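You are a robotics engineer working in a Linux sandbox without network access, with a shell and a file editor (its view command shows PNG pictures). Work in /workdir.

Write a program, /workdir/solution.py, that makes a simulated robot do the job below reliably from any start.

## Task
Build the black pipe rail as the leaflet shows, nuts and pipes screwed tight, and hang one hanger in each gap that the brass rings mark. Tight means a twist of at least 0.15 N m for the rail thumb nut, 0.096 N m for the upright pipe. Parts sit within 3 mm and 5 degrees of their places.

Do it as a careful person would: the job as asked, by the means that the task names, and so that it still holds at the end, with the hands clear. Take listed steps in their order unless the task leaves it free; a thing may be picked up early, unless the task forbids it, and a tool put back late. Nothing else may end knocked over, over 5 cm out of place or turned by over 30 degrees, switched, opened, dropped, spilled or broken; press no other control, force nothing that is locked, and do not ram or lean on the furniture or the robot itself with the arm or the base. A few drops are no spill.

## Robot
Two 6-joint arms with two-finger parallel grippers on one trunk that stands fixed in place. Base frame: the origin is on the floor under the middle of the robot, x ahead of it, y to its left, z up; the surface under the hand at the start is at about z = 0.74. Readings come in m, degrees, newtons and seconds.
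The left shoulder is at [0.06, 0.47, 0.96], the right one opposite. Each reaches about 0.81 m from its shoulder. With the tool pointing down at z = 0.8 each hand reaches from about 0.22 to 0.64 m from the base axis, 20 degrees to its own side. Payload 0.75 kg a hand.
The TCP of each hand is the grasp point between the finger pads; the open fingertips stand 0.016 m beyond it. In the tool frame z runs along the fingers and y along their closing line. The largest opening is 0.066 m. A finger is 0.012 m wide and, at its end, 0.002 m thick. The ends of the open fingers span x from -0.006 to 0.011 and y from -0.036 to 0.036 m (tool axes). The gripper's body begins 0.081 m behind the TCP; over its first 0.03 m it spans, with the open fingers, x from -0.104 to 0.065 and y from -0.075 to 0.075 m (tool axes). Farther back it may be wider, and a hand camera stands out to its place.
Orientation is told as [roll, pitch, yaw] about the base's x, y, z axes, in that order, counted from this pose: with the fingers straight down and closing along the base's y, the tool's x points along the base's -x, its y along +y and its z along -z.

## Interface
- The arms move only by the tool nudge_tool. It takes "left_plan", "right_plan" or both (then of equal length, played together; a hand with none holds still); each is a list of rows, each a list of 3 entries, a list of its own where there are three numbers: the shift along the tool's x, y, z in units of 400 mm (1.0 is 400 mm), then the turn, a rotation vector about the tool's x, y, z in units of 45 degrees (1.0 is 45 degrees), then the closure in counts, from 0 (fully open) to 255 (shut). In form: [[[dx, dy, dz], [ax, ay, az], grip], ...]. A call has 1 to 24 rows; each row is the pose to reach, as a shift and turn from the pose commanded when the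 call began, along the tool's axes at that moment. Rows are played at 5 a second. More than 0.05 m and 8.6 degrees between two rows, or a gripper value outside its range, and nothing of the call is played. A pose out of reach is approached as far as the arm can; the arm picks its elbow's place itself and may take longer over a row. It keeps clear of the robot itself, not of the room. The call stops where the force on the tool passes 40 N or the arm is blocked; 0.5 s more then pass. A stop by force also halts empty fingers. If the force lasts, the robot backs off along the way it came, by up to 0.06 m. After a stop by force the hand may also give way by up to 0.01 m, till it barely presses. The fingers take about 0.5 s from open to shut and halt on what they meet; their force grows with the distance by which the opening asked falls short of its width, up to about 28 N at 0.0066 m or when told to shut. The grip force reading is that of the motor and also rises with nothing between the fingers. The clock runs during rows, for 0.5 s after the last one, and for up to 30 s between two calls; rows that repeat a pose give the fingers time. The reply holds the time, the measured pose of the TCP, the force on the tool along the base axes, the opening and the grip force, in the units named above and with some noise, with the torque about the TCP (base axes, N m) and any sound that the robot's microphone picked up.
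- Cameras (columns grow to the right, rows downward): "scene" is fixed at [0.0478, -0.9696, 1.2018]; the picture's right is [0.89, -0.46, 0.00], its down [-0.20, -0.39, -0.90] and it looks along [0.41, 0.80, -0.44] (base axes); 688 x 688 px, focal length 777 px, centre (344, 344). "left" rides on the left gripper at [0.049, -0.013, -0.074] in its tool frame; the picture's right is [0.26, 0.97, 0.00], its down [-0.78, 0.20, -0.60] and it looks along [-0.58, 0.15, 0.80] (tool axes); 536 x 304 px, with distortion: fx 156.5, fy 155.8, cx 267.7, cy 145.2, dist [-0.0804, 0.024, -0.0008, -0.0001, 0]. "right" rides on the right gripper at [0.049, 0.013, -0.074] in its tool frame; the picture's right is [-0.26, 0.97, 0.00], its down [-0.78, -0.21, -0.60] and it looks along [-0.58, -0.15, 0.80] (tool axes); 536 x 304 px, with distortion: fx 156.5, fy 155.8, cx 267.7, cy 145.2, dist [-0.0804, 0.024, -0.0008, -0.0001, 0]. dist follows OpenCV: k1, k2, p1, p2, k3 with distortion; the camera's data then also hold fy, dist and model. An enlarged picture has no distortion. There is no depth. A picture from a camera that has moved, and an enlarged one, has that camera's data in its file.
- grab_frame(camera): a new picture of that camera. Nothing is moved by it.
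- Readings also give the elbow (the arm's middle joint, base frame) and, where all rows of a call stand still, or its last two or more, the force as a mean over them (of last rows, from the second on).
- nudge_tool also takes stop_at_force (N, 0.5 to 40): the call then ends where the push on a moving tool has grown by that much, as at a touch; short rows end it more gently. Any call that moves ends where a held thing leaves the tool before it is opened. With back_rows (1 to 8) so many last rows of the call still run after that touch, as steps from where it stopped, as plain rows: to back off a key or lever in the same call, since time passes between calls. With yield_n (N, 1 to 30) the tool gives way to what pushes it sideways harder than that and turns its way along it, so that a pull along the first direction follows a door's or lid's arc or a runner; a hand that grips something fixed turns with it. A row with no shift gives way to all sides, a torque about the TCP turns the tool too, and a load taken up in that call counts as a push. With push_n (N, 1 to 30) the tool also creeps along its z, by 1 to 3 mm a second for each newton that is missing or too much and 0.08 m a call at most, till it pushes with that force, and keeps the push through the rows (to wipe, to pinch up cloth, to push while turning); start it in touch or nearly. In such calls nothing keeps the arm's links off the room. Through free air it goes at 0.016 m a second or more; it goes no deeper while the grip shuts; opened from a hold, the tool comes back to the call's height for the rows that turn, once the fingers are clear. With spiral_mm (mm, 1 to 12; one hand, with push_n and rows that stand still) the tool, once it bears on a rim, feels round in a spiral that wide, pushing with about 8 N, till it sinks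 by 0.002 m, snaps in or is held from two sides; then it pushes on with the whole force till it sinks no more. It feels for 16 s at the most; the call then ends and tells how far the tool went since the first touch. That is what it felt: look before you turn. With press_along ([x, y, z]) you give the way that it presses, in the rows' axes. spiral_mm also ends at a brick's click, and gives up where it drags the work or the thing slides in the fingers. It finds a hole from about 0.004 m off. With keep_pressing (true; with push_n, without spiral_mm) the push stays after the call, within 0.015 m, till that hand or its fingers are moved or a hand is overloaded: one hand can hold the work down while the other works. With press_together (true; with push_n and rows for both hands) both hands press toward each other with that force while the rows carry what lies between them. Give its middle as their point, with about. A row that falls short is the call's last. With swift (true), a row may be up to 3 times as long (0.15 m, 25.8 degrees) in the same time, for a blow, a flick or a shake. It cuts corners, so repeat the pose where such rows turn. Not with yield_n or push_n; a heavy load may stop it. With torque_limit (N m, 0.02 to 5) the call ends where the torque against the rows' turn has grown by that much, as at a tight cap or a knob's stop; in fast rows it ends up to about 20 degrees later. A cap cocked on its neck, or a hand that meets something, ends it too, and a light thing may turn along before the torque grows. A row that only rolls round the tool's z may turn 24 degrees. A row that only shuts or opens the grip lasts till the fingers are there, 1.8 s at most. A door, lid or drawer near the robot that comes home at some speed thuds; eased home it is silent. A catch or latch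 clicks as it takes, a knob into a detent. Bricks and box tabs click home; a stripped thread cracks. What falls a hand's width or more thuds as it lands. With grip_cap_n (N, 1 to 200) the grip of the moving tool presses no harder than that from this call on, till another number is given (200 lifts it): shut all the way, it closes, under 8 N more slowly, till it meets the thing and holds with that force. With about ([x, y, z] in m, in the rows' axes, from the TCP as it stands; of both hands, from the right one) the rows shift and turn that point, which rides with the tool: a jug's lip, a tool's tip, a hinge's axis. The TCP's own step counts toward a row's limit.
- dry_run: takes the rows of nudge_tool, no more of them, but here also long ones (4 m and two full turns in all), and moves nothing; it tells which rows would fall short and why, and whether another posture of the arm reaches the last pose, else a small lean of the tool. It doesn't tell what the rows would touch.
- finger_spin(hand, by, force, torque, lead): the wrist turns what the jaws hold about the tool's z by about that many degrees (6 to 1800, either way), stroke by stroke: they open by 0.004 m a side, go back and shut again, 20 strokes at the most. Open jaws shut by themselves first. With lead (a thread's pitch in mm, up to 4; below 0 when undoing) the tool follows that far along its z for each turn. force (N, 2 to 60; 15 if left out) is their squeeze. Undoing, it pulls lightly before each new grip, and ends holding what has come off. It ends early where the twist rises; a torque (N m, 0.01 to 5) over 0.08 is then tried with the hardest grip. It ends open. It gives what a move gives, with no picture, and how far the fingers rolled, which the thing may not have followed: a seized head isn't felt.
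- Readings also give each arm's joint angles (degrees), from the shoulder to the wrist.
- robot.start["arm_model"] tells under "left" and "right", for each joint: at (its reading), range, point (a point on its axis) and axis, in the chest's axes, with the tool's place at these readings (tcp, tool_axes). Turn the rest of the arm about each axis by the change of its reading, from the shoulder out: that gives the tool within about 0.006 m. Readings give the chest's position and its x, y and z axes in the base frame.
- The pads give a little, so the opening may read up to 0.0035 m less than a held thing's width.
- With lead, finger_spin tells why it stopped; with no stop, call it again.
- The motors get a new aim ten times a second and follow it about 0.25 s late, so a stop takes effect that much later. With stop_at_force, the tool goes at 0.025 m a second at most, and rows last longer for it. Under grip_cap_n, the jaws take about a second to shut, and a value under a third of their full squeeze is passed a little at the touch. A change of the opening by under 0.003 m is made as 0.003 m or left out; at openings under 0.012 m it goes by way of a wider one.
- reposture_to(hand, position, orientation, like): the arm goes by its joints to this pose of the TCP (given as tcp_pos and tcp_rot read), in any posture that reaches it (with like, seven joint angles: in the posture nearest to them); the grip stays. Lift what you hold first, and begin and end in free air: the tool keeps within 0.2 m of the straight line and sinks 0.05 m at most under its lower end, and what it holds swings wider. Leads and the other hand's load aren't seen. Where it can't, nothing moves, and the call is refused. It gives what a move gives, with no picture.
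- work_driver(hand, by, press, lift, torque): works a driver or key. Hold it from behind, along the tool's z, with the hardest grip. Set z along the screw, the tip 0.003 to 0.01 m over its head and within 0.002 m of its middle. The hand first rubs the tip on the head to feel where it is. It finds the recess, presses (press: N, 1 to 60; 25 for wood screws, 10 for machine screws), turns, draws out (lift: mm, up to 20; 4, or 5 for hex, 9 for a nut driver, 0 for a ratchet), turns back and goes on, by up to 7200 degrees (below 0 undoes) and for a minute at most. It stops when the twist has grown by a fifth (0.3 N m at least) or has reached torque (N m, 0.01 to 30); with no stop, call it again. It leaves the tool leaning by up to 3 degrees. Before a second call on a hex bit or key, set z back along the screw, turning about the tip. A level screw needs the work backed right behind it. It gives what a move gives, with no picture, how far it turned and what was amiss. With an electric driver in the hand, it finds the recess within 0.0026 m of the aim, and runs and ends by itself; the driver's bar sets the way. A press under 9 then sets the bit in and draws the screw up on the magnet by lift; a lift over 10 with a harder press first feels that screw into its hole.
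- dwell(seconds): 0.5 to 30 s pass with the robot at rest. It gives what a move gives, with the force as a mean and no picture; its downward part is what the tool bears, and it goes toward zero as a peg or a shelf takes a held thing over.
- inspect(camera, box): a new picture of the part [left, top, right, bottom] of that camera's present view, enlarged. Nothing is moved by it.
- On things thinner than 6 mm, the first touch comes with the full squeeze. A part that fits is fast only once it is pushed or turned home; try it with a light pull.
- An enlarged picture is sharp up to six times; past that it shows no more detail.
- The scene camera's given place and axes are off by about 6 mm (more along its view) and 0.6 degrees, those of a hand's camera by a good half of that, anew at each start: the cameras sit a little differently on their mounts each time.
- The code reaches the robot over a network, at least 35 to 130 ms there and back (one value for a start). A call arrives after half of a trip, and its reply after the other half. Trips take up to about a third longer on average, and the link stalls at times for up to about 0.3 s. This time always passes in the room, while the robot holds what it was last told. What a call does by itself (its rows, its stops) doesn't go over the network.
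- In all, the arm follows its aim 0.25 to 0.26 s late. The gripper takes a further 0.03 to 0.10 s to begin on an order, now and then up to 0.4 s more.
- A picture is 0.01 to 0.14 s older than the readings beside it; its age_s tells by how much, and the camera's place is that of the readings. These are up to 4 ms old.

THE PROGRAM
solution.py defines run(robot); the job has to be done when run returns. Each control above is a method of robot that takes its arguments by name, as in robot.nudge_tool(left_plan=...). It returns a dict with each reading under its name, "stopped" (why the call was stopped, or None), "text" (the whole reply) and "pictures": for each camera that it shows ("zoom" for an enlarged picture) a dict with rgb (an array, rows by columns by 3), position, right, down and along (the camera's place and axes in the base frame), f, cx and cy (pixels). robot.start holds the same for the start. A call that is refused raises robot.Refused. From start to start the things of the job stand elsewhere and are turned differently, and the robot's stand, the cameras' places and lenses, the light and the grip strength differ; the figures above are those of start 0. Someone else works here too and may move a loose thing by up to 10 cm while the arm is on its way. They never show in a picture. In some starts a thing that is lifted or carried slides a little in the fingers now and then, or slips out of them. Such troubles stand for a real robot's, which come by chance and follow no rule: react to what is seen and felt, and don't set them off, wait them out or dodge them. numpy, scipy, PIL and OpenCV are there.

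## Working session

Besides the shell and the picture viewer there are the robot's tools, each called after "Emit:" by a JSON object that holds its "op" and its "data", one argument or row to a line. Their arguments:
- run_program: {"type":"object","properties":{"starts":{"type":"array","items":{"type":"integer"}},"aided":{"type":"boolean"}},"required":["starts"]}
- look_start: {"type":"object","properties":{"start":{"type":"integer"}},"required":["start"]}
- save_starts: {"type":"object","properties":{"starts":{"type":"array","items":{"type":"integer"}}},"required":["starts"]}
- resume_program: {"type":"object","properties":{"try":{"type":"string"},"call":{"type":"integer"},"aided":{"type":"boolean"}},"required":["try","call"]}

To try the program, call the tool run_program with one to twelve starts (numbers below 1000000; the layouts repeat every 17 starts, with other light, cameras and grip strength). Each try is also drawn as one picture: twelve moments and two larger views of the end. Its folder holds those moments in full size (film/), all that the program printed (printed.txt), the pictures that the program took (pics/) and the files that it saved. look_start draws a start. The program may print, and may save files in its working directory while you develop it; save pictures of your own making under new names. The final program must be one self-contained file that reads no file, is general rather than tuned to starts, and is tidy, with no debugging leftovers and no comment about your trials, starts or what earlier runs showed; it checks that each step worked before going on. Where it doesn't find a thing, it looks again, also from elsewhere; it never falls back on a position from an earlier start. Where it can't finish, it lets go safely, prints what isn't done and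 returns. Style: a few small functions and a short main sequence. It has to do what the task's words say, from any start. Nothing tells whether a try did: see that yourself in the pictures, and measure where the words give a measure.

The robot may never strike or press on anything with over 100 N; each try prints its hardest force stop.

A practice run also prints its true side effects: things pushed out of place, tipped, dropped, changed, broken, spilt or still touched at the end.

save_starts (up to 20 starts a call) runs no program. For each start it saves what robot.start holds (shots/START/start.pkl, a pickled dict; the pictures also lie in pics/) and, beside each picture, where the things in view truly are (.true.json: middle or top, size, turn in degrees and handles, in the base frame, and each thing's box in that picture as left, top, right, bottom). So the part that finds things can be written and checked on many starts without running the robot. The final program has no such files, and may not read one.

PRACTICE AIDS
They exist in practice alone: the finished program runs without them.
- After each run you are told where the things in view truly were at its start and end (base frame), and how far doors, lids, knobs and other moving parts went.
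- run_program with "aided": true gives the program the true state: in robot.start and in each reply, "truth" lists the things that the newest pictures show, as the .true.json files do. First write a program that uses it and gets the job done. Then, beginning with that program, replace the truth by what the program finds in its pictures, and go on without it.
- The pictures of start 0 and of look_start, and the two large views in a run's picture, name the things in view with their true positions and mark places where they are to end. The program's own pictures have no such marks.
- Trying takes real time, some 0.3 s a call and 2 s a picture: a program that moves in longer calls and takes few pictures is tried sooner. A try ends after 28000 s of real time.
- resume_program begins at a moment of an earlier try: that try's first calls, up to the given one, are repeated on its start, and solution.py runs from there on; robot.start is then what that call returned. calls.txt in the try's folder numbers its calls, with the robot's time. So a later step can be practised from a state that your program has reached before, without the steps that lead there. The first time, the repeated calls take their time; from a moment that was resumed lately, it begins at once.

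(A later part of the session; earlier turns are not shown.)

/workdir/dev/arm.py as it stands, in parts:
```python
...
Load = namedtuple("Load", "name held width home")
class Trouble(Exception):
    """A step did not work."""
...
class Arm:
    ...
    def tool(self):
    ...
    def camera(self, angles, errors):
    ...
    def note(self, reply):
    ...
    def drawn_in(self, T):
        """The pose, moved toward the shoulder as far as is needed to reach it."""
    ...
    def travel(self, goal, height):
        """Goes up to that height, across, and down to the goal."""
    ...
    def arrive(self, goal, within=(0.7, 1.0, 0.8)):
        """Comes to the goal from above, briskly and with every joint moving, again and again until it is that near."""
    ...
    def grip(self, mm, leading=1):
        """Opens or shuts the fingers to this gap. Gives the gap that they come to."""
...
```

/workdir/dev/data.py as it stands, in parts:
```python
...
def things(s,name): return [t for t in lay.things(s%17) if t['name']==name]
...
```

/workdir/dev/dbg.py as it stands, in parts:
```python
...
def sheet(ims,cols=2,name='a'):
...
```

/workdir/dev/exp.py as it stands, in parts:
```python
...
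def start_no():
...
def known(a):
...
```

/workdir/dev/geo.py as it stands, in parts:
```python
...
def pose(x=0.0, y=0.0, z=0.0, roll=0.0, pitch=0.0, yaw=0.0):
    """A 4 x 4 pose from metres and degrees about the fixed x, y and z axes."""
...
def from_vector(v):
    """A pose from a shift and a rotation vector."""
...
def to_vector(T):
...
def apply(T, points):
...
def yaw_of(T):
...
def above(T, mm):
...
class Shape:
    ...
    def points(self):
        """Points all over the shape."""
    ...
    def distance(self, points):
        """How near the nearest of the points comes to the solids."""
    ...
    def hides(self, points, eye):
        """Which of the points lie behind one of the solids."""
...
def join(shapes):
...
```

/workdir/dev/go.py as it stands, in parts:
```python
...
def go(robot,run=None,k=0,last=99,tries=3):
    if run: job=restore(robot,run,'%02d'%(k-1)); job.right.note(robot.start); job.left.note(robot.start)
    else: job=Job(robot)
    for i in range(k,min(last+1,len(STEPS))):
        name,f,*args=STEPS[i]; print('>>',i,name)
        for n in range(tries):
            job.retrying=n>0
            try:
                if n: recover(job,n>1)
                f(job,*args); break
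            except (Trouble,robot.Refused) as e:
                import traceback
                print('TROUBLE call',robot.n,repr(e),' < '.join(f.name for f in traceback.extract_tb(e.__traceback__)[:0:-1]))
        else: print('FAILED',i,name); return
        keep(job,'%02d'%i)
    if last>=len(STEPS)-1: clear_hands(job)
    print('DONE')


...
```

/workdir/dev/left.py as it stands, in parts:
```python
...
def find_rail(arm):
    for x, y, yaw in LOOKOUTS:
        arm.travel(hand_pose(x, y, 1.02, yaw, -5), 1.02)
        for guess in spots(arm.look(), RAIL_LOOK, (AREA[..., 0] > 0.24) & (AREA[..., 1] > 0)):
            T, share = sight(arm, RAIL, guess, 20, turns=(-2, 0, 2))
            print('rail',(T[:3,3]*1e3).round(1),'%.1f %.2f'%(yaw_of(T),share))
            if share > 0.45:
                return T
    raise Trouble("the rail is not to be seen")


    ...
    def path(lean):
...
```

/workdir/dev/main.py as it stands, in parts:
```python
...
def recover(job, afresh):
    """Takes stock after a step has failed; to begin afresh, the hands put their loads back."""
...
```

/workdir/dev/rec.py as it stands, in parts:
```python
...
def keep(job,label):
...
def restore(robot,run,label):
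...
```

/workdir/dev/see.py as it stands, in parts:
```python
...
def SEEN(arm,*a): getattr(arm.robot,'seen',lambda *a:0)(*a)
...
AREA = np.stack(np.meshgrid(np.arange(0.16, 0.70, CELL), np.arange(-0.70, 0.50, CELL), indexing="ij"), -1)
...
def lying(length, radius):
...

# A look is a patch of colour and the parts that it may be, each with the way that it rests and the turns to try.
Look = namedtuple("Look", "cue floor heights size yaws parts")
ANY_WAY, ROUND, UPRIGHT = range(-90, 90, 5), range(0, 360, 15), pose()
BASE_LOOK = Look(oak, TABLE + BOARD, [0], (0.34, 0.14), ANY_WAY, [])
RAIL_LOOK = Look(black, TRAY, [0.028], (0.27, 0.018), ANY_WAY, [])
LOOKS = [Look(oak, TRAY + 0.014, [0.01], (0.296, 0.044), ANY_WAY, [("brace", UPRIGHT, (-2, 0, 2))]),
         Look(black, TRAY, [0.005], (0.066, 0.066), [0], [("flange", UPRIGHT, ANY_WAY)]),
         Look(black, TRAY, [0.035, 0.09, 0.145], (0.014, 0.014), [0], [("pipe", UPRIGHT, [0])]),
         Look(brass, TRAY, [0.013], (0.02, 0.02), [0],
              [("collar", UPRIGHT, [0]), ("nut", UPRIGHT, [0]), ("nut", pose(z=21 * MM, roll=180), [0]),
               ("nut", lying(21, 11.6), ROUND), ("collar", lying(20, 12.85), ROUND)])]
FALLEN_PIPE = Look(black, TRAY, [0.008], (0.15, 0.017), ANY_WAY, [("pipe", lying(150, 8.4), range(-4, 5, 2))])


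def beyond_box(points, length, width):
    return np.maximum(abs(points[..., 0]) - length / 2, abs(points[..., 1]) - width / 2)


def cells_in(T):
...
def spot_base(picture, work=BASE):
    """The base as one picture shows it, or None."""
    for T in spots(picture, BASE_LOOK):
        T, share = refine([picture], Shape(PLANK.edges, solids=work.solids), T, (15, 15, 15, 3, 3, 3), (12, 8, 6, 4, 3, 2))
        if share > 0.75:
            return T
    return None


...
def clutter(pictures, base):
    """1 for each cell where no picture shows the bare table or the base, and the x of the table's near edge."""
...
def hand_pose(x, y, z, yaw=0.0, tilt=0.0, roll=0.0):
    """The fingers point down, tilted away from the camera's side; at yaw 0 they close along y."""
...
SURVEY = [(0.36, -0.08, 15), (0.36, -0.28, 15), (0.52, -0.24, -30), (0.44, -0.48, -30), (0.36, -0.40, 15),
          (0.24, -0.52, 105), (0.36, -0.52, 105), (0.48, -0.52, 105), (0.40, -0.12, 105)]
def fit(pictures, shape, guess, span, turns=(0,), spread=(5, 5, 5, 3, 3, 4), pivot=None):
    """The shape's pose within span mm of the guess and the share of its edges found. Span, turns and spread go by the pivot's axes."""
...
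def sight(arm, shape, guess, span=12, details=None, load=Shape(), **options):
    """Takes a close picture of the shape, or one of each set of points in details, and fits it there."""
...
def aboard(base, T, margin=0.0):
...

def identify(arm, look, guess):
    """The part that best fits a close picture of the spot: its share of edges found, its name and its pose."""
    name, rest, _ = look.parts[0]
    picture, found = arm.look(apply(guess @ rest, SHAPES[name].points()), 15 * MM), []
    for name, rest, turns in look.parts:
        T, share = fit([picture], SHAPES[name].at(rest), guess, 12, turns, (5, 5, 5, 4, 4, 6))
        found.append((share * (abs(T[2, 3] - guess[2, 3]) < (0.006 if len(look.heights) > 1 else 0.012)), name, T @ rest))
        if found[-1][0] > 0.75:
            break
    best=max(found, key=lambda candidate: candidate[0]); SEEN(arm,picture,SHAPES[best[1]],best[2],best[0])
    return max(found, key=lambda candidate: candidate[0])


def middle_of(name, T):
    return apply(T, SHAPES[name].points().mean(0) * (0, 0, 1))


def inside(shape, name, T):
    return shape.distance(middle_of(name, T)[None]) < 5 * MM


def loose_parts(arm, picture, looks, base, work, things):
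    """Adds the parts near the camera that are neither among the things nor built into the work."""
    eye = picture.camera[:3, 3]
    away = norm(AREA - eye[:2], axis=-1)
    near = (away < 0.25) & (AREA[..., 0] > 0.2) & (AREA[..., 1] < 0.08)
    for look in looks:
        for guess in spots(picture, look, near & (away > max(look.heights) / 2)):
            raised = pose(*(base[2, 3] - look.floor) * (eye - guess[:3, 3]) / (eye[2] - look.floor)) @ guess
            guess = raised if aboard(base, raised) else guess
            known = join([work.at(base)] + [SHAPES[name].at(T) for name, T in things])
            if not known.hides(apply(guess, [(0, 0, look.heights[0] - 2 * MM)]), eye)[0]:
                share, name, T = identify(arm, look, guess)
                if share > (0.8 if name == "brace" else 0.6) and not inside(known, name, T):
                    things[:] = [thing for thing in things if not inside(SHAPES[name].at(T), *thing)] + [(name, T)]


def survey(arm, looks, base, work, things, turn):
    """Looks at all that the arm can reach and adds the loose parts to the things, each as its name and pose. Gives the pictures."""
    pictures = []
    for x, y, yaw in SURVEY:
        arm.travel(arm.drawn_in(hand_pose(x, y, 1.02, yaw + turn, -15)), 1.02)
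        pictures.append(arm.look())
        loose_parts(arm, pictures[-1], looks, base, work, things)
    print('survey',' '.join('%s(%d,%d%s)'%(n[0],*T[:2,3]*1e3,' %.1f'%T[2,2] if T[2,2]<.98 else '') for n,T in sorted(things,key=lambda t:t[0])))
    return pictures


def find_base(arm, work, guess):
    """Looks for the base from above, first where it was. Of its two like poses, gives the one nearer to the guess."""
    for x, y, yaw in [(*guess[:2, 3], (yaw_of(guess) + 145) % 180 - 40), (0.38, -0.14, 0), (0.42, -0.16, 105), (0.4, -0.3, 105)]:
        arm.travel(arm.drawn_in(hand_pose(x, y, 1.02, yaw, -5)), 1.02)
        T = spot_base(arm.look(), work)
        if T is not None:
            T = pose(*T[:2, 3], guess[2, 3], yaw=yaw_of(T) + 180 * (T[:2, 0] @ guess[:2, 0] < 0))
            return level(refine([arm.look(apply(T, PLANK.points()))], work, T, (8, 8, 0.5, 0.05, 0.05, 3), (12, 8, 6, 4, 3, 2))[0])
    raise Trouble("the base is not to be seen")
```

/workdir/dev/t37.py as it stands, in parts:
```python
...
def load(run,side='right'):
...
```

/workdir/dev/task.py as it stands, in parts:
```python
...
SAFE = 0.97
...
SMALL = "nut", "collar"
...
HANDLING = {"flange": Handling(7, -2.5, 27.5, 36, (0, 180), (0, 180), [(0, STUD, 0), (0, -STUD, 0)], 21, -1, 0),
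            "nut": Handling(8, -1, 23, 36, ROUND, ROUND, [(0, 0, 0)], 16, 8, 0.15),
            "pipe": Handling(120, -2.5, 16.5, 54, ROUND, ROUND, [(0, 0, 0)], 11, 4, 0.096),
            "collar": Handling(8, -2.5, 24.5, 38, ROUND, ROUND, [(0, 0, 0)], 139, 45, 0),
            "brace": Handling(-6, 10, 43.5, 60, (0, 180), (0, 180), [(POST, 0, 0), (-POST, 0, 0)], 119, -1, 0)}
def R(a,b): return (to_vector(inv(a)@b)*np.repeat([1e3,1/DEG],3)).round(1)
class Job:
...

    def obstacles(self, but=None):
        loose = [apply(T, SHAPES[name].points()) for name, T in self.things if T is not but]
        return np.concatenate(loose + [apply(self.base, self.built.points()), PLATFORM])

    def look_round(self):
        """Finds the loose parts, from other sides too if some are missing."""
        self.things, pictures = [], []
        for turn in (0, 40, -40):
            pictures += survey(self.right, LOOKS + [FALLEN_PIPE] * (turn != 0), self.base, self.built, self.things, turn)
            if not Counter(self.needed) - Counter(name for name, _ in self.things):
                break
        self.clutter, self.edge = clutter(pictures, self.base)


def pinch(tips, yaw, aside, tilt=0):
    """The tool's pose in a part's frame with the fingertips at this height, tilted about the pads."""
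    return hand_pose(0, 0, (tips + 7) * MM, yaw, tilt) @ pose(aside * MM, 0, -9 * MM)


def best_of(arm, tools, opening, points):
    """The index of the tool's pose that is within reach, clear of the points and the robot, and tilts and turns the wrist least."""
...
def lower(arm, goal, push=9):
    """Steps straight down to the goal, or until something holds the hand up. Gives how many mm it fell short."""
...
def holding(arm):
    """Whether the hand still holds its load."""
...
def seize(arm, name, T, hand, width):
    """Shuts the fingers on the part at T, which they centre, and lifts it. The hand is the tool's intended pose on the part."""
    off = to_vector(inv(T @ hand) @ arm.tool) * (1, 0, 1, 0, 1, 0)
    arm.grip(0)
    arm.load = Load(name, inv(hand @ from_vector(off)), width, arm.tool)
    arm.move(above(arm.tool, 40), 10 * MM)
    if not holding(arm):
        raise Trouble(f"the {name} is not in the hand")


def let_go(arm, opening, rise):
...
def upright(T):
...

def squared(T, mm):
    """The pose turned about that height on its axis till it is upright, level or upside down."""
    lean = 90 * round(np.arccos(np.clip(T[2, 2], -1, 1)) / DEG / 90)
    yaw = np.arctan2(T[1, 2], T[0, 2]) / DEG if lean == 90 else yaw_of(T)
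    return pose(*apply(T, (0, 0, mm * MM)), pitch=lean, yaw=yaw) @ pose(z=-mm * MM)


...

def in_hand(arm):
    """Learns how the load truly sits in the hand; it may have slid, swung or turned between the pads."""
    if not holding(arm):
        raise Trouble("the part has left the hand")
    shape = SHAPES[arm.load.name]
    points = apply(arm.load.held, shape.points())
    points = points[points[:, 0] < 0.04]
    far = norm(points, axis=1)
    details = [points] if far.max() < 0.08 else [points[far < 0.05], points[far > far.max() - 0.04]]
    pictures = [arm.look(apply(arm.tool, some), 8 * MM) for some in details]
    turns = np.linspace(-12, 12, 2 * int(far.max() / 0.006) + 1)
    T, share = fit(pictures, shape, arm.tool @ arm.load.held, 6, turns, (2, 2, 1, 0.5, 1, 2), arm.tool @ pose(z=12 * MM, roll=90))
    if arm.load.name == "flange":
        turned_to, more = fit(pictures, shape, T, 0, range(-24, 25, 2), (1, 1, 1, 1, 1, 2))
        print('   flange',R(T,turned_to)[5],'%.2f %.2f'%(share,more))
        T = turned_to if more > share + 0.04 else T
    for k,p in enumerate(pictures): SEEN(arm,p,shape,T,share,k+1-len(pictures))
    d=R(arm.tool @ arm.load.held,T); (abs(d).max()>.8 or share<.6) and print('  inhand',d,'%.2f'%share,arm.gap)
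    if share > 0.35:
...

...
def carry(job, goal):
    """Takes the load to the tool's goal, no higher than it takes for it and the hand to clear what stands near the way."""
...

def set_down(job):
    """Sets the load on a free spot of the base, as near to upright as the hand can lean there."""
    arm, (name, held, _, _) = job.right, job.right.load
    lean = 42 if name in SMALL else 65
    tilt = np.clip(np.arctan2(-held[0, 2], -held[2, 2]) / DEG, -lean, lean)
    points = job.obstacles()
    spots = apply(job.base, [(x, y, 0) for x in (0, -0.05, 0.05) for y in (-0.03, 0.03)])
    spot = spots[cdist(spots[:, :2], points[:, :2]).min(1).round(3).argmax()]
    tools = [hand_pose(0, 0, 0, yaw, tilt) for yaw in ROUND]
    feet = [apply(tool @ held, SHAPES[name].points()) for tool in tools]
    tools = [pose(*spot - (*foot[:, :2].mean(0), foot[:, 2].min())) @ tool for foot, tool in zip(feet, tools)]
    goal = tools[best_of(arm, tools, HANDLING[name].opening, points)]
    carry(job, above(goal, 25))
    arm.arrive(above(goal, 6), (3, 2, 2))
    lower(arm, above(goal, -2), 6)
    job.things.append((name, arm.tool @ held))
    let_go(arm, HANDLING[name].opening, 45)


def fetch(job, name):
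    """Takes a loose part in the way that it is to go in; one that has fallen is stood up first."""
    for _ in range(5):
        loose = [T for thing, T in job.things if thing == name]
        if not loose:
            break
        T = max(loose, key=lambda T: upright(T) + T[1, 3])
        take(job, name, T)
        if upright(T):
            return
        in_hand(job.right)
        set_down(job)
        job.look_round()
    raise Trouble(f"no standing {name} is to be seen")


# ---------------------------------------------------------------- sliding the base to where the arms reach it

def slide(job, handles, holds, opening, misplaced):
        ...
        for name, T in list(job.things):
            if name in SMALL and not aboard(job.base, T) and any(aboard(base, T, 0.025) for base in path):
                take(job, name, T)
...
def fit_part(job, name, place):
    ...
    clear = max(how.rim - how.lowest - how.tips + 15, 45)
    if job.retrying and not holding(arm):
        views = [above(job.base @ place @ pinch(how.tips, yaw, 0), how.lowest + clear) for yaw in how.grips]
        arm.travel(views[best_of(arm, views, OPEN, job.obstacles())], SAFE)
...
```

```bash
cd /workdir/runs; sed -n '5,13p' 049_start171/out.txt | cut -c1-130; echo; sed -n '143,166p;193,210p' 049_start167/out.txt | sed 's/ < .*//; s/TROUBLE call/@/; s/Trouble//; s/b([^)]*) //; s/ f([^)]*)//g' | cut -c1-150; grep -n "INJECTED\|^take" 049_start167/out.txt | sed -n '1,12p' | cut -c1-100; grep -h "   flange" 049*/out.txt | awk '$2>3||$2<-3' | tr '\n' ' '
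```

```text
>> 1 sliding the base within the right hand's reach
base [ 0.48 -0.13] 9 off 0.119 plan 1111133333
  pulled [ 6. -3. -6.] [ 8.3  6.1 -7.1] gap 0.005 0.0053
base [ 0.41 -0.14] 15 off 0.057 plan 3333333
  pulled [-7. 11. -2.] [10.1  8.2 -4. ] gap 0.0056 0.0053
base [ 0.43 -0.17] 4 off 0.049 plan 3333
take nut [ 323.1 -267.4  739.6] [-10.7   4.2   0.1   0.    0.   -0. ] 0.06 tilt 0
TROUBLE call 164 Trouble('the nut is no longer where it was') take < slide < slide_to_right_hand
survey b(476,-562) c(560,-266) c(512,-502) f(426,-398) f(427,-489) n(409,-293 -0.0) n(330,-460) n(349,-379) n(350,-510) p(591,-399

  regrip 0.72 [0.6 0.9 0.2][ 0.6 -2.1 -0.3]   ! 1166 row 16 T
[0.43, 0.31, 0.27, 0.19, 0.46, 0.4]
  regrip 0.77 [0.7 0.1 0.2][ 0.7 -2.3 -0.2] [0.36, 0.54, 0.45, 0.21]
  post [ 0.7 -1.4 -0.2  0.  -0.1  0.4] 0.78
nut [ 0.1  0.1 -0.1 -0.3 -0.2  0. ] 0.86 drift [1.9 1.4 0.3]
== 07: call 1192 t=1573 cpu=122 20:39
>> 8 a pipe
take pipe [ 540.5 -340.3  742.2] [-1.  -1.   0.5 -0.6 -0.2  0.1] 0.50 tilt 0
@ 1199 ('the pipe is no longer where it was') take
survey c(490,-352) c(458,-420) p(541,-339) p(543,-430)
pipe [-2.7  3.4  0.1  0.5  0.  -0. ] 0.11 drift [1.7 1.8 0.3]
take pipe [ 540.6 -340.3  742.7] [-1.1 -0.8  1.  -0.6 -0.3  0.1] 0.50 tilt 0
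@ 1280 ('the pipe is no longer where it was') take
survey c(491,-352) c(458,-421) p(545,-340) p(550,-431)
pipe [-3.9 -2.1 -0.1  0.1 -0.1  0. ] 0.15 drift [2.  1.6 0.3]
take pipe [ 544.8 -340.9  743.2] [-0.5 -0.2  0.5 -0.3 -0.5  0. ] 0.66 tilt 0
  lower 32.5 left -1.1 owed -0.7 dF -0.5 [0.9 1.1 0.3]
INJECTED pipe [ 527. -197.  940.]
@ 1377 ('dropped') broken
survey c(491,-352) c(458,-420) p(533,-253) p(550,-431)
pipe [-1.9  3.9  0.   0.1 -0.1  0. ] 0.11 drift [1.9 1.6 0.4]
take pipe [ 532.4 -253.7  761.9] [-1.1 -0.2  1.1  0.1 -0.3  0. ] 0.74 tilt 0
  lower 32.7 left -0.8 owed -1.4 dF -0.9 [1.2 0.8 0.2]
  inhand [ 0.6  0.7  2.8  0.3 -0.3 -0. ] 0.85 0.0158
>> 10 a collar
take collar [ 490.3 -352.5  744.3] [-0.8  0.1  1.4 -0.2  0.  -0. ] 0.82 tilt 0
  lower 11.0 left -1.4 owed -0.4 dF -0.1 [1.2 1.4 0.6]
  ! 1705 heard: thud
INJECTED collar [ 528. -168.  969.]
@ 1705 ('dropped') broken
survey c(458,-420)
survey c(458,-420) p(371,-541 -0.0) p(364,-283 0.0)
survey c(458,-420) c(539,-241 0.0) c(537,-234 -0.0) p(371,-541 -0.0) p(364,-283 0.0)
collar [-2.5 -1.  -1.7  1.3 -3.4  0. ] 0.67 drift [ 1.5  1.8 -0. ]
collar [-3.  -2.3  0.7 -1.1 -3.6 -0. ] 0.58 drift [2.4 1.7 0.1]
@ 1965 ('the collar does not sit on its place') fit_part
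survey c(458,-420)
survey c(458,-420) p(292,-543 -0.0) p(388,-541 -0.0) p(371,-282 0.0)
survey c(458,-420) c(539,-241 0.0) c(533,-232 -0.0) p(292,-543 -0.0) p(388,-541 -0.0) p(371,-282 0.0)
collar [-2.7 -0.9 -1.6  1.4 -2.8  0. ] 0.65 drift [ 1.6  1.6 -0. ]
collar [-3.1 -2.9  0.8 -2.6 -3.4 -0. ] 0.59 drift [1.9 1.7 0.1]
@ 2219 ('the collar does not sit on its place') fit_part
18:take nut [ 273.1 -216.7  739. ] [-0.9 -0.9 -0.9 -0.9  0.4 -0. ] 0.87 tilt 0
25:take flange [ 382.9 -344.9  744.3] [ 0.8  0.2 -0.4  0.1  0.1  0.3] 0.74 tilt 0
27:INJECTED flange [ 461. -256.  850.]
31:take flange [ 436.8 -300.7  753.7] [-0.8 -0.2  0.2  0.1 -0.1 -0.2] 0.73 tilt 0
45:take flange [ 385.1 -437.   744.6] [0.4 0.1 0.6 0.1 0.1 0.1] 0.74 tilt 0
59:take nut [ 386.5 -228.   760.8] [-0.5  0.2  1.3 -0.2 -0.5  0. ] 0.78 tilt 0
61:INJECTED nut [ 459. -143.  832.]
65:take nut [ 439.9 -168.5  760.9] [-1.1  0.3  2.2  0.3  0.1 -0. ] 0.79 tilt 0
84:take nut [ 305.7 -327.9  743.2] [-0.4  0.2  1.1 -0.2  0.7  0. ] 0.73 tilt 0
86:INJECTED nut [ 461. -194.  835.]
91:take nut [ 418.8 -233.   761.3] [-1.1  1.   3.1 -0.5  0.1 -0. ] 0.79 tilt 0
111:take nut [ 308.  -413.8  743.6] [ 0.6  0.3  1.9 -1.  -0.2 -0. ] 0.84 tilt 0
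   flange 3.8 0.56 0.71    flange -14.0 0.59 0.59    flange 4.0 0.58 0.62 
```

```bash
cd /workdir/runs/049_start171; ls pics | grep png | awk -F_ '$1>=20 && $1<70' | tr '\n' ' ' | cut -c1-900; echo; sed -n '125,166p' calls.txt | cut -c1-60 | grep -n "inspect" 
```

```text
020_zoom.png 023_zoom.png 025_zoom.png 026_zoom.png 029_zoom.png 030_zoom.png 031_zoom.png 036_zoom.png 037_zoom.png 038_zoom.png 042_zoom.png 043_zoom.png 047_zoom.png 048_zoom.png 052_zoom.png 053_zoom.png 059_zoom.png 060_zoom.png 061_zoom.png 062_zoom.png 063_zoom.png 064_zoom.png 065_zoom.png 067_zoom.png 068_zoom.png 

1:125 116.6 s inspect
2:126 116.9 s inspect
3:127 117.3 s inspect
18:142 141.0 s inspect
19:143 141.6 s inspect
33:157 165.8 s inspect
34:158 166.5 s inspect
40:164 175.7 s inspect
```

```bash
cd /workdir/dev; python - <<'E'
import cv2,glob
from dbg import sheet
ims=[cv2.imread('/workdir/runs/049_start171/pics/%d_zoom.png'%k)[...,::-1] for k in (142,157,164)]
sheet([cv2.resize(i,(440,int(440*i.shape[0]/i.shape[1]))) for i in ims],3)
E
```

```text
[ WARN:0@0.185] global loadsave.cpp:275 findDecoder imread_('/workdir/runs/049_start171/pics/142_zoom.png'): can't open/read file: check file path/integrity
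Traceback (most recent call last):
  File "<stdin>", line 3, in <module>
TypeError: 'NoneType' object is not subscriptable
```

View /workdir/tmp/a.png

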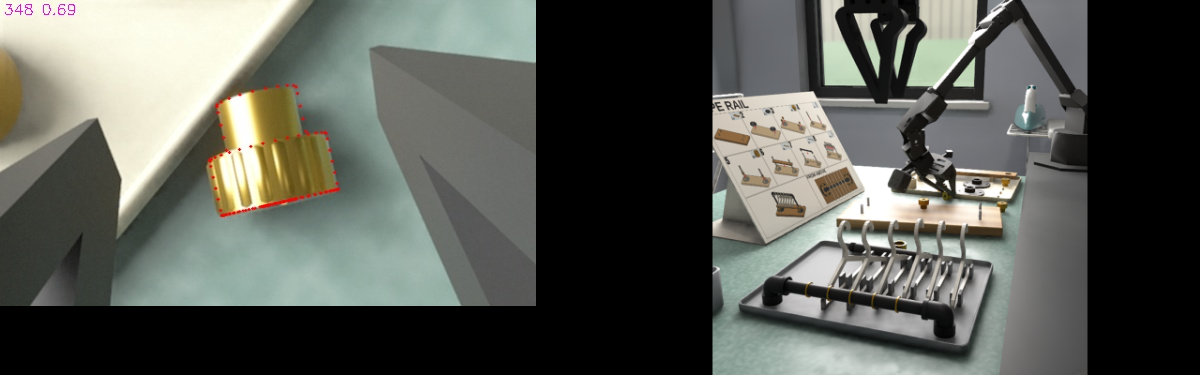

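```bash
cd /workdir/runs/049_start171; ls pics | grep png | cut -d_ -f1 | sort -n | sed -n '25,75p' | tr '\n' ' '; ls pics | wc -l; ls film; ls fits | sort -n | awk -F. '$1>150 && $1<230' | tr '\n' ' '
```

```text
052 053 059 060 061 062 063 064 065 067 068 071 072 074 075 076 077 078 079 080 081 082 083 084 086 087 088 091 092 093 094 098 099 100 101 102 104 105 108 109 110 112 113 114 115 116 117 118 122 123 124 2996
00_0s.png
01_77s.png
02_123s.png
03_248s.png
04_384s.png
05_653s.png
06_807s.png
07_1103s.png
08_1368s.png
09_1862s.png
10_2172s.png
11_2428s.png
164.jpg 181.jpg 182.jpg 183.jpg 184.jpg 185.jpg 186.jpg 187.jpg 188.jpg 192.jpg 193.jpg 194.jpg 195.jpg 196.jpg 197.jpg 198.jpg 199.jpg 200.jpg 201.jpg 202.jpg 203.jpg 204.jpg 208.jpg 209.jpg 210.jpg 214.jpg 215.jpg 216.jpg 217.jpg 218.jpg 219.jpg 220.jpg 224.jpg 225.jpg 226.jpg 227.jpg 228.jpg 229.jpg 
```

```bash
cd /workdir/dev; python - <<'E'
import cv2,glob
from dbg import sheet
fs=sorted(glob.glob('/workdir/runs/049_start171/pics/*_zoom.png'),key=lambda f:int(f.split('/')[-1].split('_')[0]))
fs=[f for f in fs if 128<int(f.split('/')[-1].split('_')[0])<166]; print([f[-12:-9] for f in fs])
ims=[cv2.imread(f)[...,::-1] for f in (fs[0],fs[2],fs[4])]
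sheet([cv2.resize(i,(440,int(440*i.shape[0]/i.shape[1]))) for i in ims],3)
E
```

```text
['129', '130', '131', '134', '135', '137', '140', '141', '143', '144', '145', '146', '164', '165']
```

View /workdir/tmp/a.png

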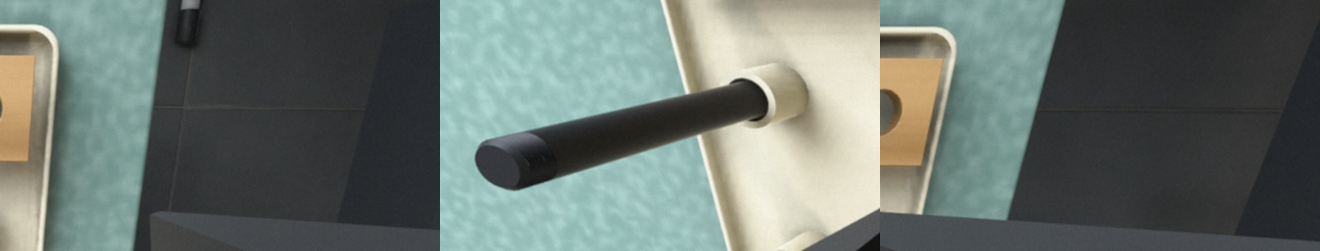

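```bash
cd /workdir/dev; python - <<'E'
import cv2,glob
from dbg import sheet
fs=sorted(glob.glob('/workdir/runs/049_start171/pics/*_zoom.png'),key=lambda f:int(f.split('/')[-1].split('_')[0]))
fs=[f for f in fs if 160<int(f.split('/')[-1].split('_')[0])<200]; print([f[-12:-9] for f in fs])
ims=[cv2.imread(f)[...,::-1] for f in (fs[0],fs[2],fs[4])]
sheet([cv2.resize(i,(440,int(440*i.shape[0]/i.shape[1]))) for i in ims],3)
E
```

```text
['164', '165', '181', '182', '190']
```

View /workdir/tmp/a.png

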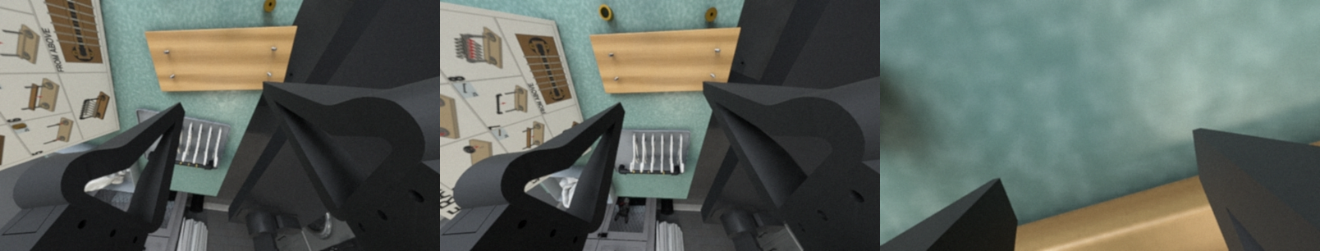

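```bash
cd /workdir/dev; grep -n " 36[0-9]\.[0-9 ] *-2[89][0-9]\| 34[0-9]\.[0-9 ] *-28[0-9]" ../runs/049_start164/fits.txt | head -8; python - <<'E'
import cv2,glob
from dbg import sheet
ims=[cv2.imread('/workdir/runs/049_start%s.jpg'%p)[...,::-1] for p in ('167/fits/1199','171/fits/1207','164/fits/958','164/fits/2289')]
sheet([cv2.resize(i,(400,int(400*i.shape[0]/i.shape[1]))) for i in ims],4)
E
awk '$2==200 && $6>0.3' ../runs/049_start165/fits.txt | tail -5; grep " 4[5-7][0-9]\.[0-9 ] *-2[89][0-9]" ../runs/049_start165/fits.txt | head -5
```

```text
198:805 128 [ 346.9 -282.5  756.3] 0.72
202:812 128 [ 369.2 -283.5  758.5] 0.73
219:841 136 [ 361.1 -298.5  744.1] 0.37
241:875 128 [ 365.1 -282.   757.9] 0.39
256:896 136 [ 362.1 -297.1  739.9] 0.64
293:958 136 [ 360.1 -290.1  740. ] 0.23
309:993 128 [ 347.2 -282.5  756.2] 0.72
313:1000 136 [ 361.9 -284.5  757. ] 0.64
1733 200 [ 464.5 -284.5  747.8] 0.35
1734 200 [ 442.1 -696.8  743.8] 0.18
1746 200 [ 519.9 -310.7  743.2] 0.08
1747 200 [ 458.9 -274.8  759.8] 0.15
1757 200 [ 265.6 -195.7  763. ] 0.08
165 200 [ 468.1 -289.9  746.3] 0.30
173 200 [ 462.5 -288.3  743.6] 0.37
178 200 [ 464.8 -287.9  744.9] 0.28
187 200 [ 466.9 -282.9  745.8] 0.37
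203 200 [ 466.1 -287.7  744.3] 0.18
```

View /workdir/tmp/a.png

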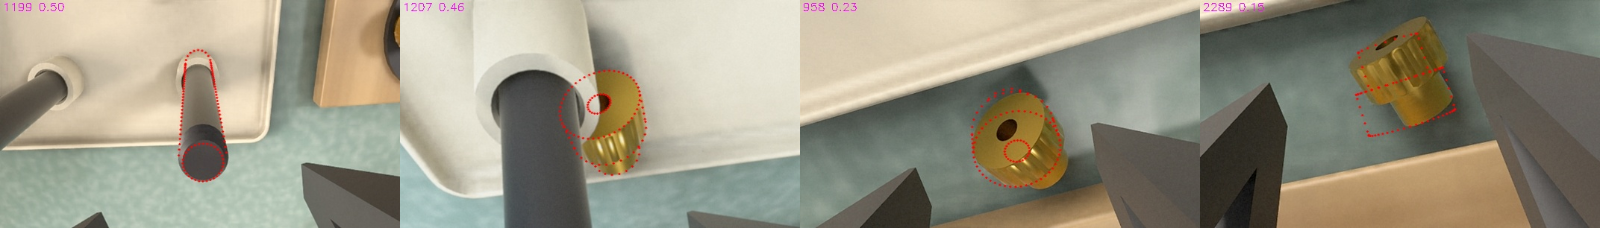

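```bash
cd /workdir
cd dev; python - <<'E'
def sub(f,a,b):
    s=open(f).read(); assert s.count(a)==1,(f,a,s.count(a)); open(f,'w').write(s.replace(a,b))
s=open('see.py').read()
a=s.index('# A look is'); b=s.index('def beyond_box')
s=s[:a]+'''# A look is a patch of colour and the parts that it may be, each with the way that it rests and the turns to try.
Look = namedtuple("Look", "cue floor heights size yaws least parts")
ANY_WAY, ROUND, UPRIGHT = range(-90, 90, 5), range(0, 360, 15), pose()
BASE_LOOK = Look(oak, TABLE + BOARD, [0], (0.34, 0.14), ANY_WAY, 0.75, [])
RAIL_LOOK = Look(black, TRAY, [0.028], (0.27, 0.018), ANY_WAY, 0.45, [])
STANDING = [Look(oak, TRAY + 0.014, [0.01], (0.296, 0.044), ANY_WAY, 0.8, [("brace", UPRIGHT, (-2, 0, 2))]),
            Look(black, TRAY, [0.005], (0.066, 0.066), [0], 0.6, [("flange", UPRIGHT, ANY_WAY)]),
            Look(black, TRAY, [0.035, 0.09, 0.145], (0.014, 0.014), [0], 0.6, [("pipe", UPRIGHT, [0])]),
            Look(brass, TRAY, [0.013], (0.02, 0.02), [0], 0.7, [("collar", UPRIGHT, [0]), ("nut", UPRIGHT, [0])])]
FALLEN = [STANDING[0]._replace(floor=TRAY + 0.007, least=0.55),
          Look(black, TRAY, [0.012], (0.066, 0.066), [0], 0.5, [("flange", UPRIGHT, ANY_WAY)]
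               + [("flange", pose(z=0.01, pitch=18) @ pose(yaw=yaw), ROUND) for yaw in range(0, 180, 30)]),
          Look(black, TRAY, [0.008], (0.15, 0.017), ANY_WAY, 0.6, [("pipe", lying(150, 8.4), range(-4, 5, 2))]),
          Look(brass, TRAY, [0.013], (0.02, 0.02), [0], 0.5, STANDING[3].parts
               + [("nut", pose(z=21 * MM, roll=180), [0]), ("nut", lying(21, 11.6), ROUND), ("collar", lying(20, 12.85), ROUND)])]


'''+s[b:]
s=s.replace('''        if share > 0.75:
            return T
''','''        if share > BASE_LOOK.least:
            return T
''')
a=s.index('def identify'); b=s.index('def find_base')
s=s[:a]+'''def middle_of(name, T):
    return apply(T, SHAPES[name].points().mean(0) * (0, 0, 1))


def inside(shape, name, T):
    return shape.distance(middle_of(name, T)[None]) < 5 * MM


def identify(pictures, look, guess):
    """The part that best fits close pictures of the spot: its share of edges found, its name and its pose."""
    found = []
    for name, rest, turns in look.parts:
        T, share = fit(pictures, SHAPES[name], guess @ rest, 12, turns, (5, 5, 5, 4, 4, 6), guess)
        found.append((share * (abs((T - guess @ rest)[2, 3]) < (0.006 if len(look.heights) > 1 else 0.012)), name, T))
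        if found[-1][0] > 0.75:
            break
    return max(found, key=lambda candidate: candidate[0])


def unknown_spots(picture, look, base, known):
    """Yields the spots near the camera that the shape known() does not account for."""
    eye = picture.camera[:3, 3]
    away = norm(AREA - eye[:2], axis=-1)
    for guess in spots(picture, look, (away < 0.25) & (away > max(look.heights) / 2) & (AREA[..., 0] > 0.2) & (AREA[..., 1] < 0.08)):
        raised = pose(*(base[2, 3] - look.floor) * (eye - guess[:3, 3]) / (eye[2] - look.floor)) @ guess
        guess = raised if aboard(base, raised) else guess
        if not known().hides(apply(guess, [(0, 0, look.heights[0] - 2 * MM)]), eye)[0]:
            yield guess


def close_up(arm, look, guess):
    name, rest, _ = look.parts[0]
    return arm.look(apply(guess @ rest, SHAPES[name].points()), 15 * MM)


'''+s[b:]
open('see.py','w').write(s)
sub('left.py','            if share > 0.45:\n                return T\n    raise Trouble("the rail is not to be seen")','            if share > RAIL_LOOK.least:\n                return T\n    raise Trouble("the rail is not to be seen")')

s=open('task.py').read()
a=s.index('    def look_round'); b=s.index('def pinch')
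s=s[:a]+'''    def known(self):
        return join([self.built.at(self.base)] + [SHAPES[name].at(T) for name, T in self.things])

    def loose(self, name):
        return [T for thing, T in self.things if thing == name]

    def missing(self):
        return Counter(self.needed) - Counter(name for name, _ in self.things)

    def add(self, pictures, look, guess):
        """Adds the part that the pictures show at the spot to the things, unless it is a piece of something known."""
        share, name, T = identify(pictures, look, guess)
        for k,p in enumerate(pictures): SEEN(self.right,p,SHAPES[name],T,share,k+1-len(pictures))
        if share > look.least and not inside(self.known(), name, T):
            self.things = [thing for thing in self.things if not inside(SHAPES[name].at(T), *thing)] + [(name, T)]


def survey(job, turn):
    """Looks at all that the right hand can reach and adds the standing parts to the things. Gives the pictures."""
    arm, pictures = job.right, []
    for x, y, yaw in SURVEY:
        arm.travel(arm.drawn_in(hand_pose(x, y, 1.02, yaw + turn, -15)), 1.02)
        pictures.append(arm.look())
        for look in STANDING:
            for guess in unknown_spots(pictures[-1], look, job.base, job.known):
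                job.add([close_up(arm, look, guess)], look, guess)
    return pictures


def search_fallen(job, pictures):
    """Looks from two sides at each spot of the pictures that may be a missing part."""
    arm = job.right
    for look in FALLEN:
        tried = [(0, 0)]
        for guess in (guess for picture in pictures for guess in unknown_spots(picture, look, job.base, job.known)):
            if not any(name in job.missing() for name, _, _ in look.parts):
                break
            if norm(tried - guess[:2, 3], axis=1).min() > 0.01:
                tried.append(guess[:2, 3])
                views = []
                for aside in -0.06, 0.06:
                    arm.travel(arm.drawn_in(hand_pose(max(guess[0, 3], 0.27), guess[1, 3] + aside, 0.98, 0, -15)), 0.98)
                    views.append(close_up(arm, look, guess))
                job.add(views, look, guess)


def look_round(job):
    """Finds the loose parts, from other sides too if some are missing."""
    job.things, pictures = [], []
    for turn in 0, 40, -40:
        pictures += survey(job, turn)
        search_fallen(job, pictures[-len(SURVEY):])
        print('survey',' '.join('%s(%d,%d%s)'%(n[0],*T[:2,3]*1e3,' %.1f'%T[2,2] if T[2,2]<.98 else '') for n,T in sorted(job.things,key=lambda t:t[0])))
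        if not job.missing():
            break
    job.clutter, job.edge = clutter(pictures, job.base)


'''+s[b:]
s=s.replace('''    off = to_vector(inv(T @ hand) @ arm.tool) * (1, 0, 1, 0, 1, 0)
    arm.grip(0)
    arm.load = Load(name, inv(hand @ from_vector(off)), width, arm.tool)
''','''    off = to_vector(inv(T @ hand) @ arm.tool) * (1, 0, 1, 0, 1, 0)
    gap = arm.grip(0)
    arm.load = Load(name, inv(hand @ from_vector(off)), gap if 0.75 * width < gap < width else width, arm.tool)
''')
a=s.index('def squared'); b=s.index('def in_hand')
s=s[:a]+'''def grip_point(name, T):
    """A level pose at the point of the part where the pads go. Its x runs toward the top of a part that has fallen."""
    if not upright(T):
        return pose(*middle_of(name, T), yaw=np.arctan2(T[1, 2], T[0, 2]) / DEG)
    lowest = (TRAY_RIM if name in SMALL else TRAY) - T[2, 3]
    return pose(*apply(T, (0, 0, max(HANDLING[name].tips * MM, lowest) + 7 * MM)), yaw=yaw_of(T))


def grips(name, T, turning):
    """The tool's poses about the grip point. For turning a fallen part, the hand leans toward its top."""
    how = HANDLING[name]
    yaws = how.grips if upright(T) else range(0, 360, 90 if name in SMALL else 180)
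    ways = [(yaw, tilt) for yaw in yaws for tilt in (0, 12, -12, 22, -22, 35, -35)]
    if turning:
        ways = [(0, -35), (180, 35)] + [(0, 35), (180, -35)] * (name != "nut")
    return [pinch(-7, yaw, how.aside, tilt) for yaw, tilt in ways]


def take(job, name, seen, turning=False):
    """Picks up the part that was seen at this pose."""
    arm, how, shape, hands = job.right, HANDLING[name], SHAPES[name], grips(name, seen, turning)
    job.things = [thing for thing in job.things if thing[1] is not seen]
    point = grip_point(name, seen)
    hand = hands[best_of(arm, [point @ hand for hand in hands], how.opening, job.obstacles())]
    over = (apply(seen, shape.points())[:, 2].max() - point[2, 3]) / MM + 9
    arm.grip(how.opening)
    arm.travel(above(point @ hand, over + 25), SAFE)
    turns = (0,) if upright(seen) and how.grips is ROUND else (-4, 0, 4)
    T, share = sight(arm, shape, seen, turns=turns, spread=(5, 5, 3, 2, 2, 4), pivot=point)
    print('take',name,(T[:3,3]*1e3).round(1),R(seen,T),'%.2f'%share,'tilt %.0f'%(np.arccos(-hand[2,2])/DEG))
    if share < (0.45 if upright(seen) else 0.35):
        raise Trouble(f"the {name} is no longer where it was")
    point = grip_point(name, T)
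    arm.arrive(above(point @ hand, over), (1, 2, 1))
    if lower(arm, point @ hand) > 3:
        arm.grip(how.width + 4, leading=0)
        if lower(arm, point @ hand, 6) > (9 if name in SMALL else 6):
            raise Trouble(f"the fingers do not get round the {name}")
    if upright(T):
        T = point @ pose(z=-norm((point - T)[:3, 3]))
    elif name != "nut" and T[:3, 2] @ arm.tool[:3, 2] > 0:
        T = T @ pose(z=shape.points()[:, 2].max(), roll=180)
    seize(arm, name, T, inv(T) @ point @ hand, how.width)


'''+s[b:]
s=s.replace('''    turns = np.linspace(-12, 12, 2 * int(far.max() / 0.006) + 1)
    T, share = fit(pictures, shape, arm.tool @ arm.load.held, 6, turns, (2, 2, 1, 0.5, 1, 2), arm.tool @ pose(z=12 * MM, roll=90))
''','''    for swing in 1, 3:
        turns = swing * np.linspace(-12, 12, 2 * swing * int(far.max() / 0.006) + 1)
        T, share = fit(pictures, shape, arm.tool @ arm.load.held, 6, turns, (2, 2, 1, 0.5, 1, 2), arm.tool @ pose(z=12 * MM, roll=90))
        if share > 0.45:
            break
''')
a=s.index('def set_down'); b=s.index('# ---------------------------------------------------------------- sliding')
s=s[:a]+'''def set_down(job):
    """Sets the load on a free spot of the base: as near to upright as the hand can lean there, else lying across it."""
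    arm, (name, held, _, home), points = job.right, job.right.load, job.obstacles()
    up, lean = held[:3, 2] if abs(held[2, 2]) > 0.5 else home[2, :3], 42 if name in SMALL else 65
    tools = [hand_pose(0, 0, 0, yaw, np.clip(np.arctan2(-up[0], -up[2]) / DEG, -lean, lean)) for yaw in ROUND]
    tools = [tool for tool in tools if abs((tool @ held)[:3, 2] @ job.base[:3, 0]) < 0.25]
    spots = apply(job.base, [(x, y, 0) for x in (0, -0.05, 0.05) for y in (-0.03, 0.03)])
    spot = spots[cdist(spots[:, :2], points[:, :2]).min(1).round(3).argmax()]
    bodies = [apply(tool @ held, SHAPES[name].points()) for tool in tools]
    tools = [pose(*spot - (*body[:, :2].mean(0), body[:, 2].min())) @ tool for body, tool in zip(bodies, tools)]
    goal = tools[best_of(arm, tools, HANDLING[name].opening, points)]
    carry(job, above(goal, 25))
    arm.arrive(above(goal, 6), (3, 2, 2))
    lower(arm, above(goal, -2), 6)
    job.things.append((name, arm.tool @ held))
    let_go(arm, HANDLING[name].opening, 45)


def fetch(job, name):
    """Takes a loose part from above. One that has fallen or stands awkwardly is brought onto the base and stood up there first."""
    for k in range(6):
        if not job.loose(name):
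            break
        T = max(job.loose(name), key=lambda T: 2 * upright(T) + aboard(job.base, T) + T[1, 3])
        take(job, name, T, k > 0 and not upright(T) and aboard(job.base, T, 0.04))
        if job.right.load.held[2, 2] < -0.97:
            return
        in_hand(job.right)
        set_down(job)
        look_round(job)
    raise Trouble(f"no standing {name} is to be seen")


'''+s[b:]
s=s.replace('''    def obstacles(self, but=None):
        loose = [apply(T, SHAPES[name].points()) for name, T in self.things if T is not but]''','''    def obstacles(self):
        loose = [apply(T, SHAPES[name].points()) for name, T in self.things]''')
s=s.replace("if name in SMALL and not aboard(job.base, T) and any(","if name in SMALL and upright(T) and not aboard(job.base, T) and any(")
s=s.replace('''    if job.retrying and not holding(arm):
        views =''','''    elsewhere = [T for T in job.loose(name) if norm((T - job.base @ place)[:2, 3]) > 0.015]
    if not holding(arm) and len(elsewhere) < job.needed.count(name):
        views =''')
open('task.py','w').write(s)
s=open('main.py').read().replace('job.look_round()','look_round(job)'); open('main.py','w').write(s)
E
python -c "import go"; grep -n "look_round\|loose_parts\|LOOKS\|squared" {see,drag,task,left,main}.py; grep -n "== 0[0-9]: call" ../runs/049_start16[45]/out.txt | cut -c1-70 | tail -12
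cat > ../solution.py <<'E'
import sys; sys.path.insert(0,'/workdir/dev')
from go import *
from exp import start_no
@wrap
def run(robot):
    label,name={164:('06','nut'),165:('02','flange'),171:('05','nut')}[start_no()]
    job=restore(robot,'049_start%d'%start_no(),label); job.right.note(robot.start); job.left.note(robot.start)
    recover(job,False); keep(job,'a')
    fetch(job,name); in_hand(job.right); set_down(job); look_round(job); keep(job,'b')
E
```

```text
task.py:80:def look_round(job):
task.py:274:        look_round(job)
main.py:9:    look_round(job)
main.py:38:            look_round(job)
../runs/049_start164/out.txt:4:== 00: call 110 t=104 cpu=28 20:13
../runs/049_start164/out.txt:25:== 01: call 252 t=301 cpu=52 20:16
../runs/049_start164/out.txt:45:== 02: call 413 t=445 cpu=70 20:19
../runs/049_start164/out.txt:58:== 03: call 461 t=494 cpu=71 20:19
../runs/049_start164/out.txt:83:== 04: call 751 t=876 cpu=97 20:26
../runs/049_start164/out.txt:115:== 05: call 1315 t=1460 cpu=188 20:37
../runs/049_start164/out.txt:137:== 06: call 1468 t=1710 cpu=191 20:42
../runs/049_start165/out.txt:4:== 00: call 101 t=110 cpu=25 20:13
../runs/049_start165/out.txt:9:== 01: call 119 t=142 cpu=31 20:14
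../runs/049_start165/out.txt:30:== 02: call 444 t=420 cpu=90 20:19
```

```bash
cd /workdir; cat solution.py | head -12; grep "== 05" runs/049_start171/out.txt
```

```text
import sys; sys.path.insert(0,'/workdir/dev')
from go import *
from exp import start_no
@wrap
def run(robot):
    label,name={164:('06','nut'),165:('02','flange'),171:('05','nut')}[start_no()]
    job=restore(robot,'049_start%d'%start_no(),label); job.right.note(robot.start); job.left.note(robot.start)
    recover(job,False); keep(job,'a')
    fetch(job,name); in_hand(job.right); set_down(job); look_round(job); keep(job,'b')
== 05: call 1200 t=1312 cpu=202 20:35
```

Emit:
{"op": "resume_program", "data": {
  "try": "049_start165",
  "call": 444
}}

```text
start 165: the program ran to its end; ended at 596 s after 171 calls; force stops 0; side effects: none; picture: runs/050_start165/film.png
truly, at the start (base frame, m): oak base middle [0.419, -0.165, 0.761], turned -175.0 degrees; pipe flange middle [0.372, -0.4, 0.752], turned -90.0 degrees; brass collar middle [0.495, -0.496, 0.754], turned 138.0 degrees; pipe flange middle [0.372, -0.492, 0.752], turned -90.0 degrees; brass collar middle [0.468, -0.449, 0.754], turned -67.0 degrees; oak brace middle [0.42, -0.564, 0.763], turned 0.0 degrees; top rail middle [0.42, 0.263, 0.765], turned 0.0 degrees; small hanger middle [0.295, 0.145, 0.796], turned 0.0 degrees; small hanger middle [0.329, 0.145, 0.796], turned 0.0 degrees; small hanger middle [0.363, 0.145, 0.796], turned 0.0 degrees; small hanger middle [0.397, 0.145, 0.796], turned 0.0 degrees; small hanger middle [0.431, 0.145, 0.796], turned 0.0 degrees; small hanger middle [0.465, 0.145, 0.796], turned 0.0 degrees; rail thumb nut middle [0.295, -0.381, 0.754], turned -90.0 degrees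; rail thumb nut middle [0.276, -0.293, 0.75], turned 172.0 degrees; upright pipe middle [0.535, -0.4, 0.819], turned -90.0 degrees
truly, at the end (base frame, m): oak base middle [0.392, -0.199, 0.761], turned 179.0 degrees; pipe flange middle [0.393, -0.169, 0.77], turned -133.0 degrees; brass collar middle [0.495, -0.496, 0.754], turned 138.0 degrees; pipe flange middle [0.516, -0.202, 0.77], turned -1.0 degrees; brass collar middle [0.468, -0.449, 0.754], turned -67.0 degrees; oak brace middle [0.42, -0.564, 0.763], turned 0.0 degrees; top rail middle [0.42, 0.263, 0.765], turned 0.0 degrees; small hanger middle [0.295, 0.145, 0.796], turned 0.0 degrees; small hanger middle [0.329, 0.145, 0.796], turned 0.0 degrees; small hanger middle [0.363, 0.145, 0.796], turned 0.0 degrees; small hanger middle [0.397, 0.145, 0.796], turned 0.0 degrees; small hanger middle [0.431, 0.145, 0.796], turned 0.0 degrees; small hanger middle [0.465, 0.145, 0.796], turned 0.0 degrees; rail thumb nut middle [0.295, -0.381, 0.754], turned -90.0 degrees; rail thumb nut middle [0.276, -0.293, 0.75], turned 172.0 degrees; upright pipe middle [0.535, -0.4, 0.819], turned -90.0 degrees
== b: call 615 t=595 cpu=46 21:35
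```

Emit:
{"op": "resume_program", "data": {
  "try": "049_start164",
  "call": 1468
}}

```text
start 164: the program ran to its end; ended at 1976 s after 283 calls; force stops 0; side effects: none; picture: runs/051_start164/film.png
truly, at the start (base frame, m): oak base middle [0.391, -0.106, 0.761], turned -84.0 degrees; pipe flange middle [0.327, -0.355, 0.752], turned -92.0 degrees; brass collar middle [0.267, -0.281, 0.75], turned 89.0 degrees; pipe flange middle [0.323, -0.447, 0.752], turned -92.0 degrees; brass collar middle [0.42, -0.423, 0.754], turned -82.0 degrees; oak brace middle [0.368, -0.521, 0.763], turned -2.0 degrees; top rail middle [0.365, 0.314, 0.765], turned 3.0 degrees; small hanger middle [0.246, 0.19, 0.796], turned 3.0 degrees; small hanger middle [0.279, 0.192, 0.796], turned 3.0 degrees; small hanger middle [0.313, 0.194, 0.796], turned 3.0 degrees; small hanger middle [0.347, 0.195, 0.796], turned 3.0 degrees; small hanger middle [0.381, 0.197, 0.796], turned 3.0 degrees; small hanger middle [0.415, 0.199, 0.796], turned 3.0 degrees; rail thumb nut middle [0.251, -0.333, 0.754], turned -92.0 degrees; rail thumb nut middle [0.249, -0.376, 0.754], turned -92.0 degrees; upright pipe middle [0.49, -0.362, 0.819], turned -92.0 degrees
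truly, at the end (base frame, m): oak base middle [0.387, -0.191, 0.761], turned -1.0 degrees; pipe flange middle [0.511, -0.194, 0.77], turned 179.0 degrees; brass collar middle [0.387, -0.166, 0.772], turned 74.0 degrees; pipe flange middle [0.261, -0.19, 0.77], turned 179.0 degrees; brass collar middle [0.42, -0.423, 0.754], turned -82.0 degrees; oak brace middle [0.368, -0.521, 0.763], turned -2.0 degrees; top rail middle [0.365, 0.314, 0.765], turned 3.0 degrees; small hanger middle [0.246, 0.19, 0.796], turned 3.0 degrees; small hanger middle [0.279, 0.192, 0.796], turned 3.0 degrees; small hanger middle [0.313, 0.194, 0.796], turned 3.0 degrees; small hanger middle [0.347, 0.195, 0.796], turned 3.0 degrees; small hanger middle [0.381, 0.197, 0.796], turned 3.0 degrees; small hanger middle [0.415, 0.199, 0.796], turned 3.0 degrees; rail thumb nut middle [0.356, -0.282, 0.751], turned -105.0 degrees; rail thumb nut middle [0.511, -0.221, 0.777], turned 165.0 degrees; upright pipe middle [0.49, -0.362, 0.819], turned -92.0 degrees
EXC fetch:275 < run:9 Trouble('no standing nut is to be seen')
```

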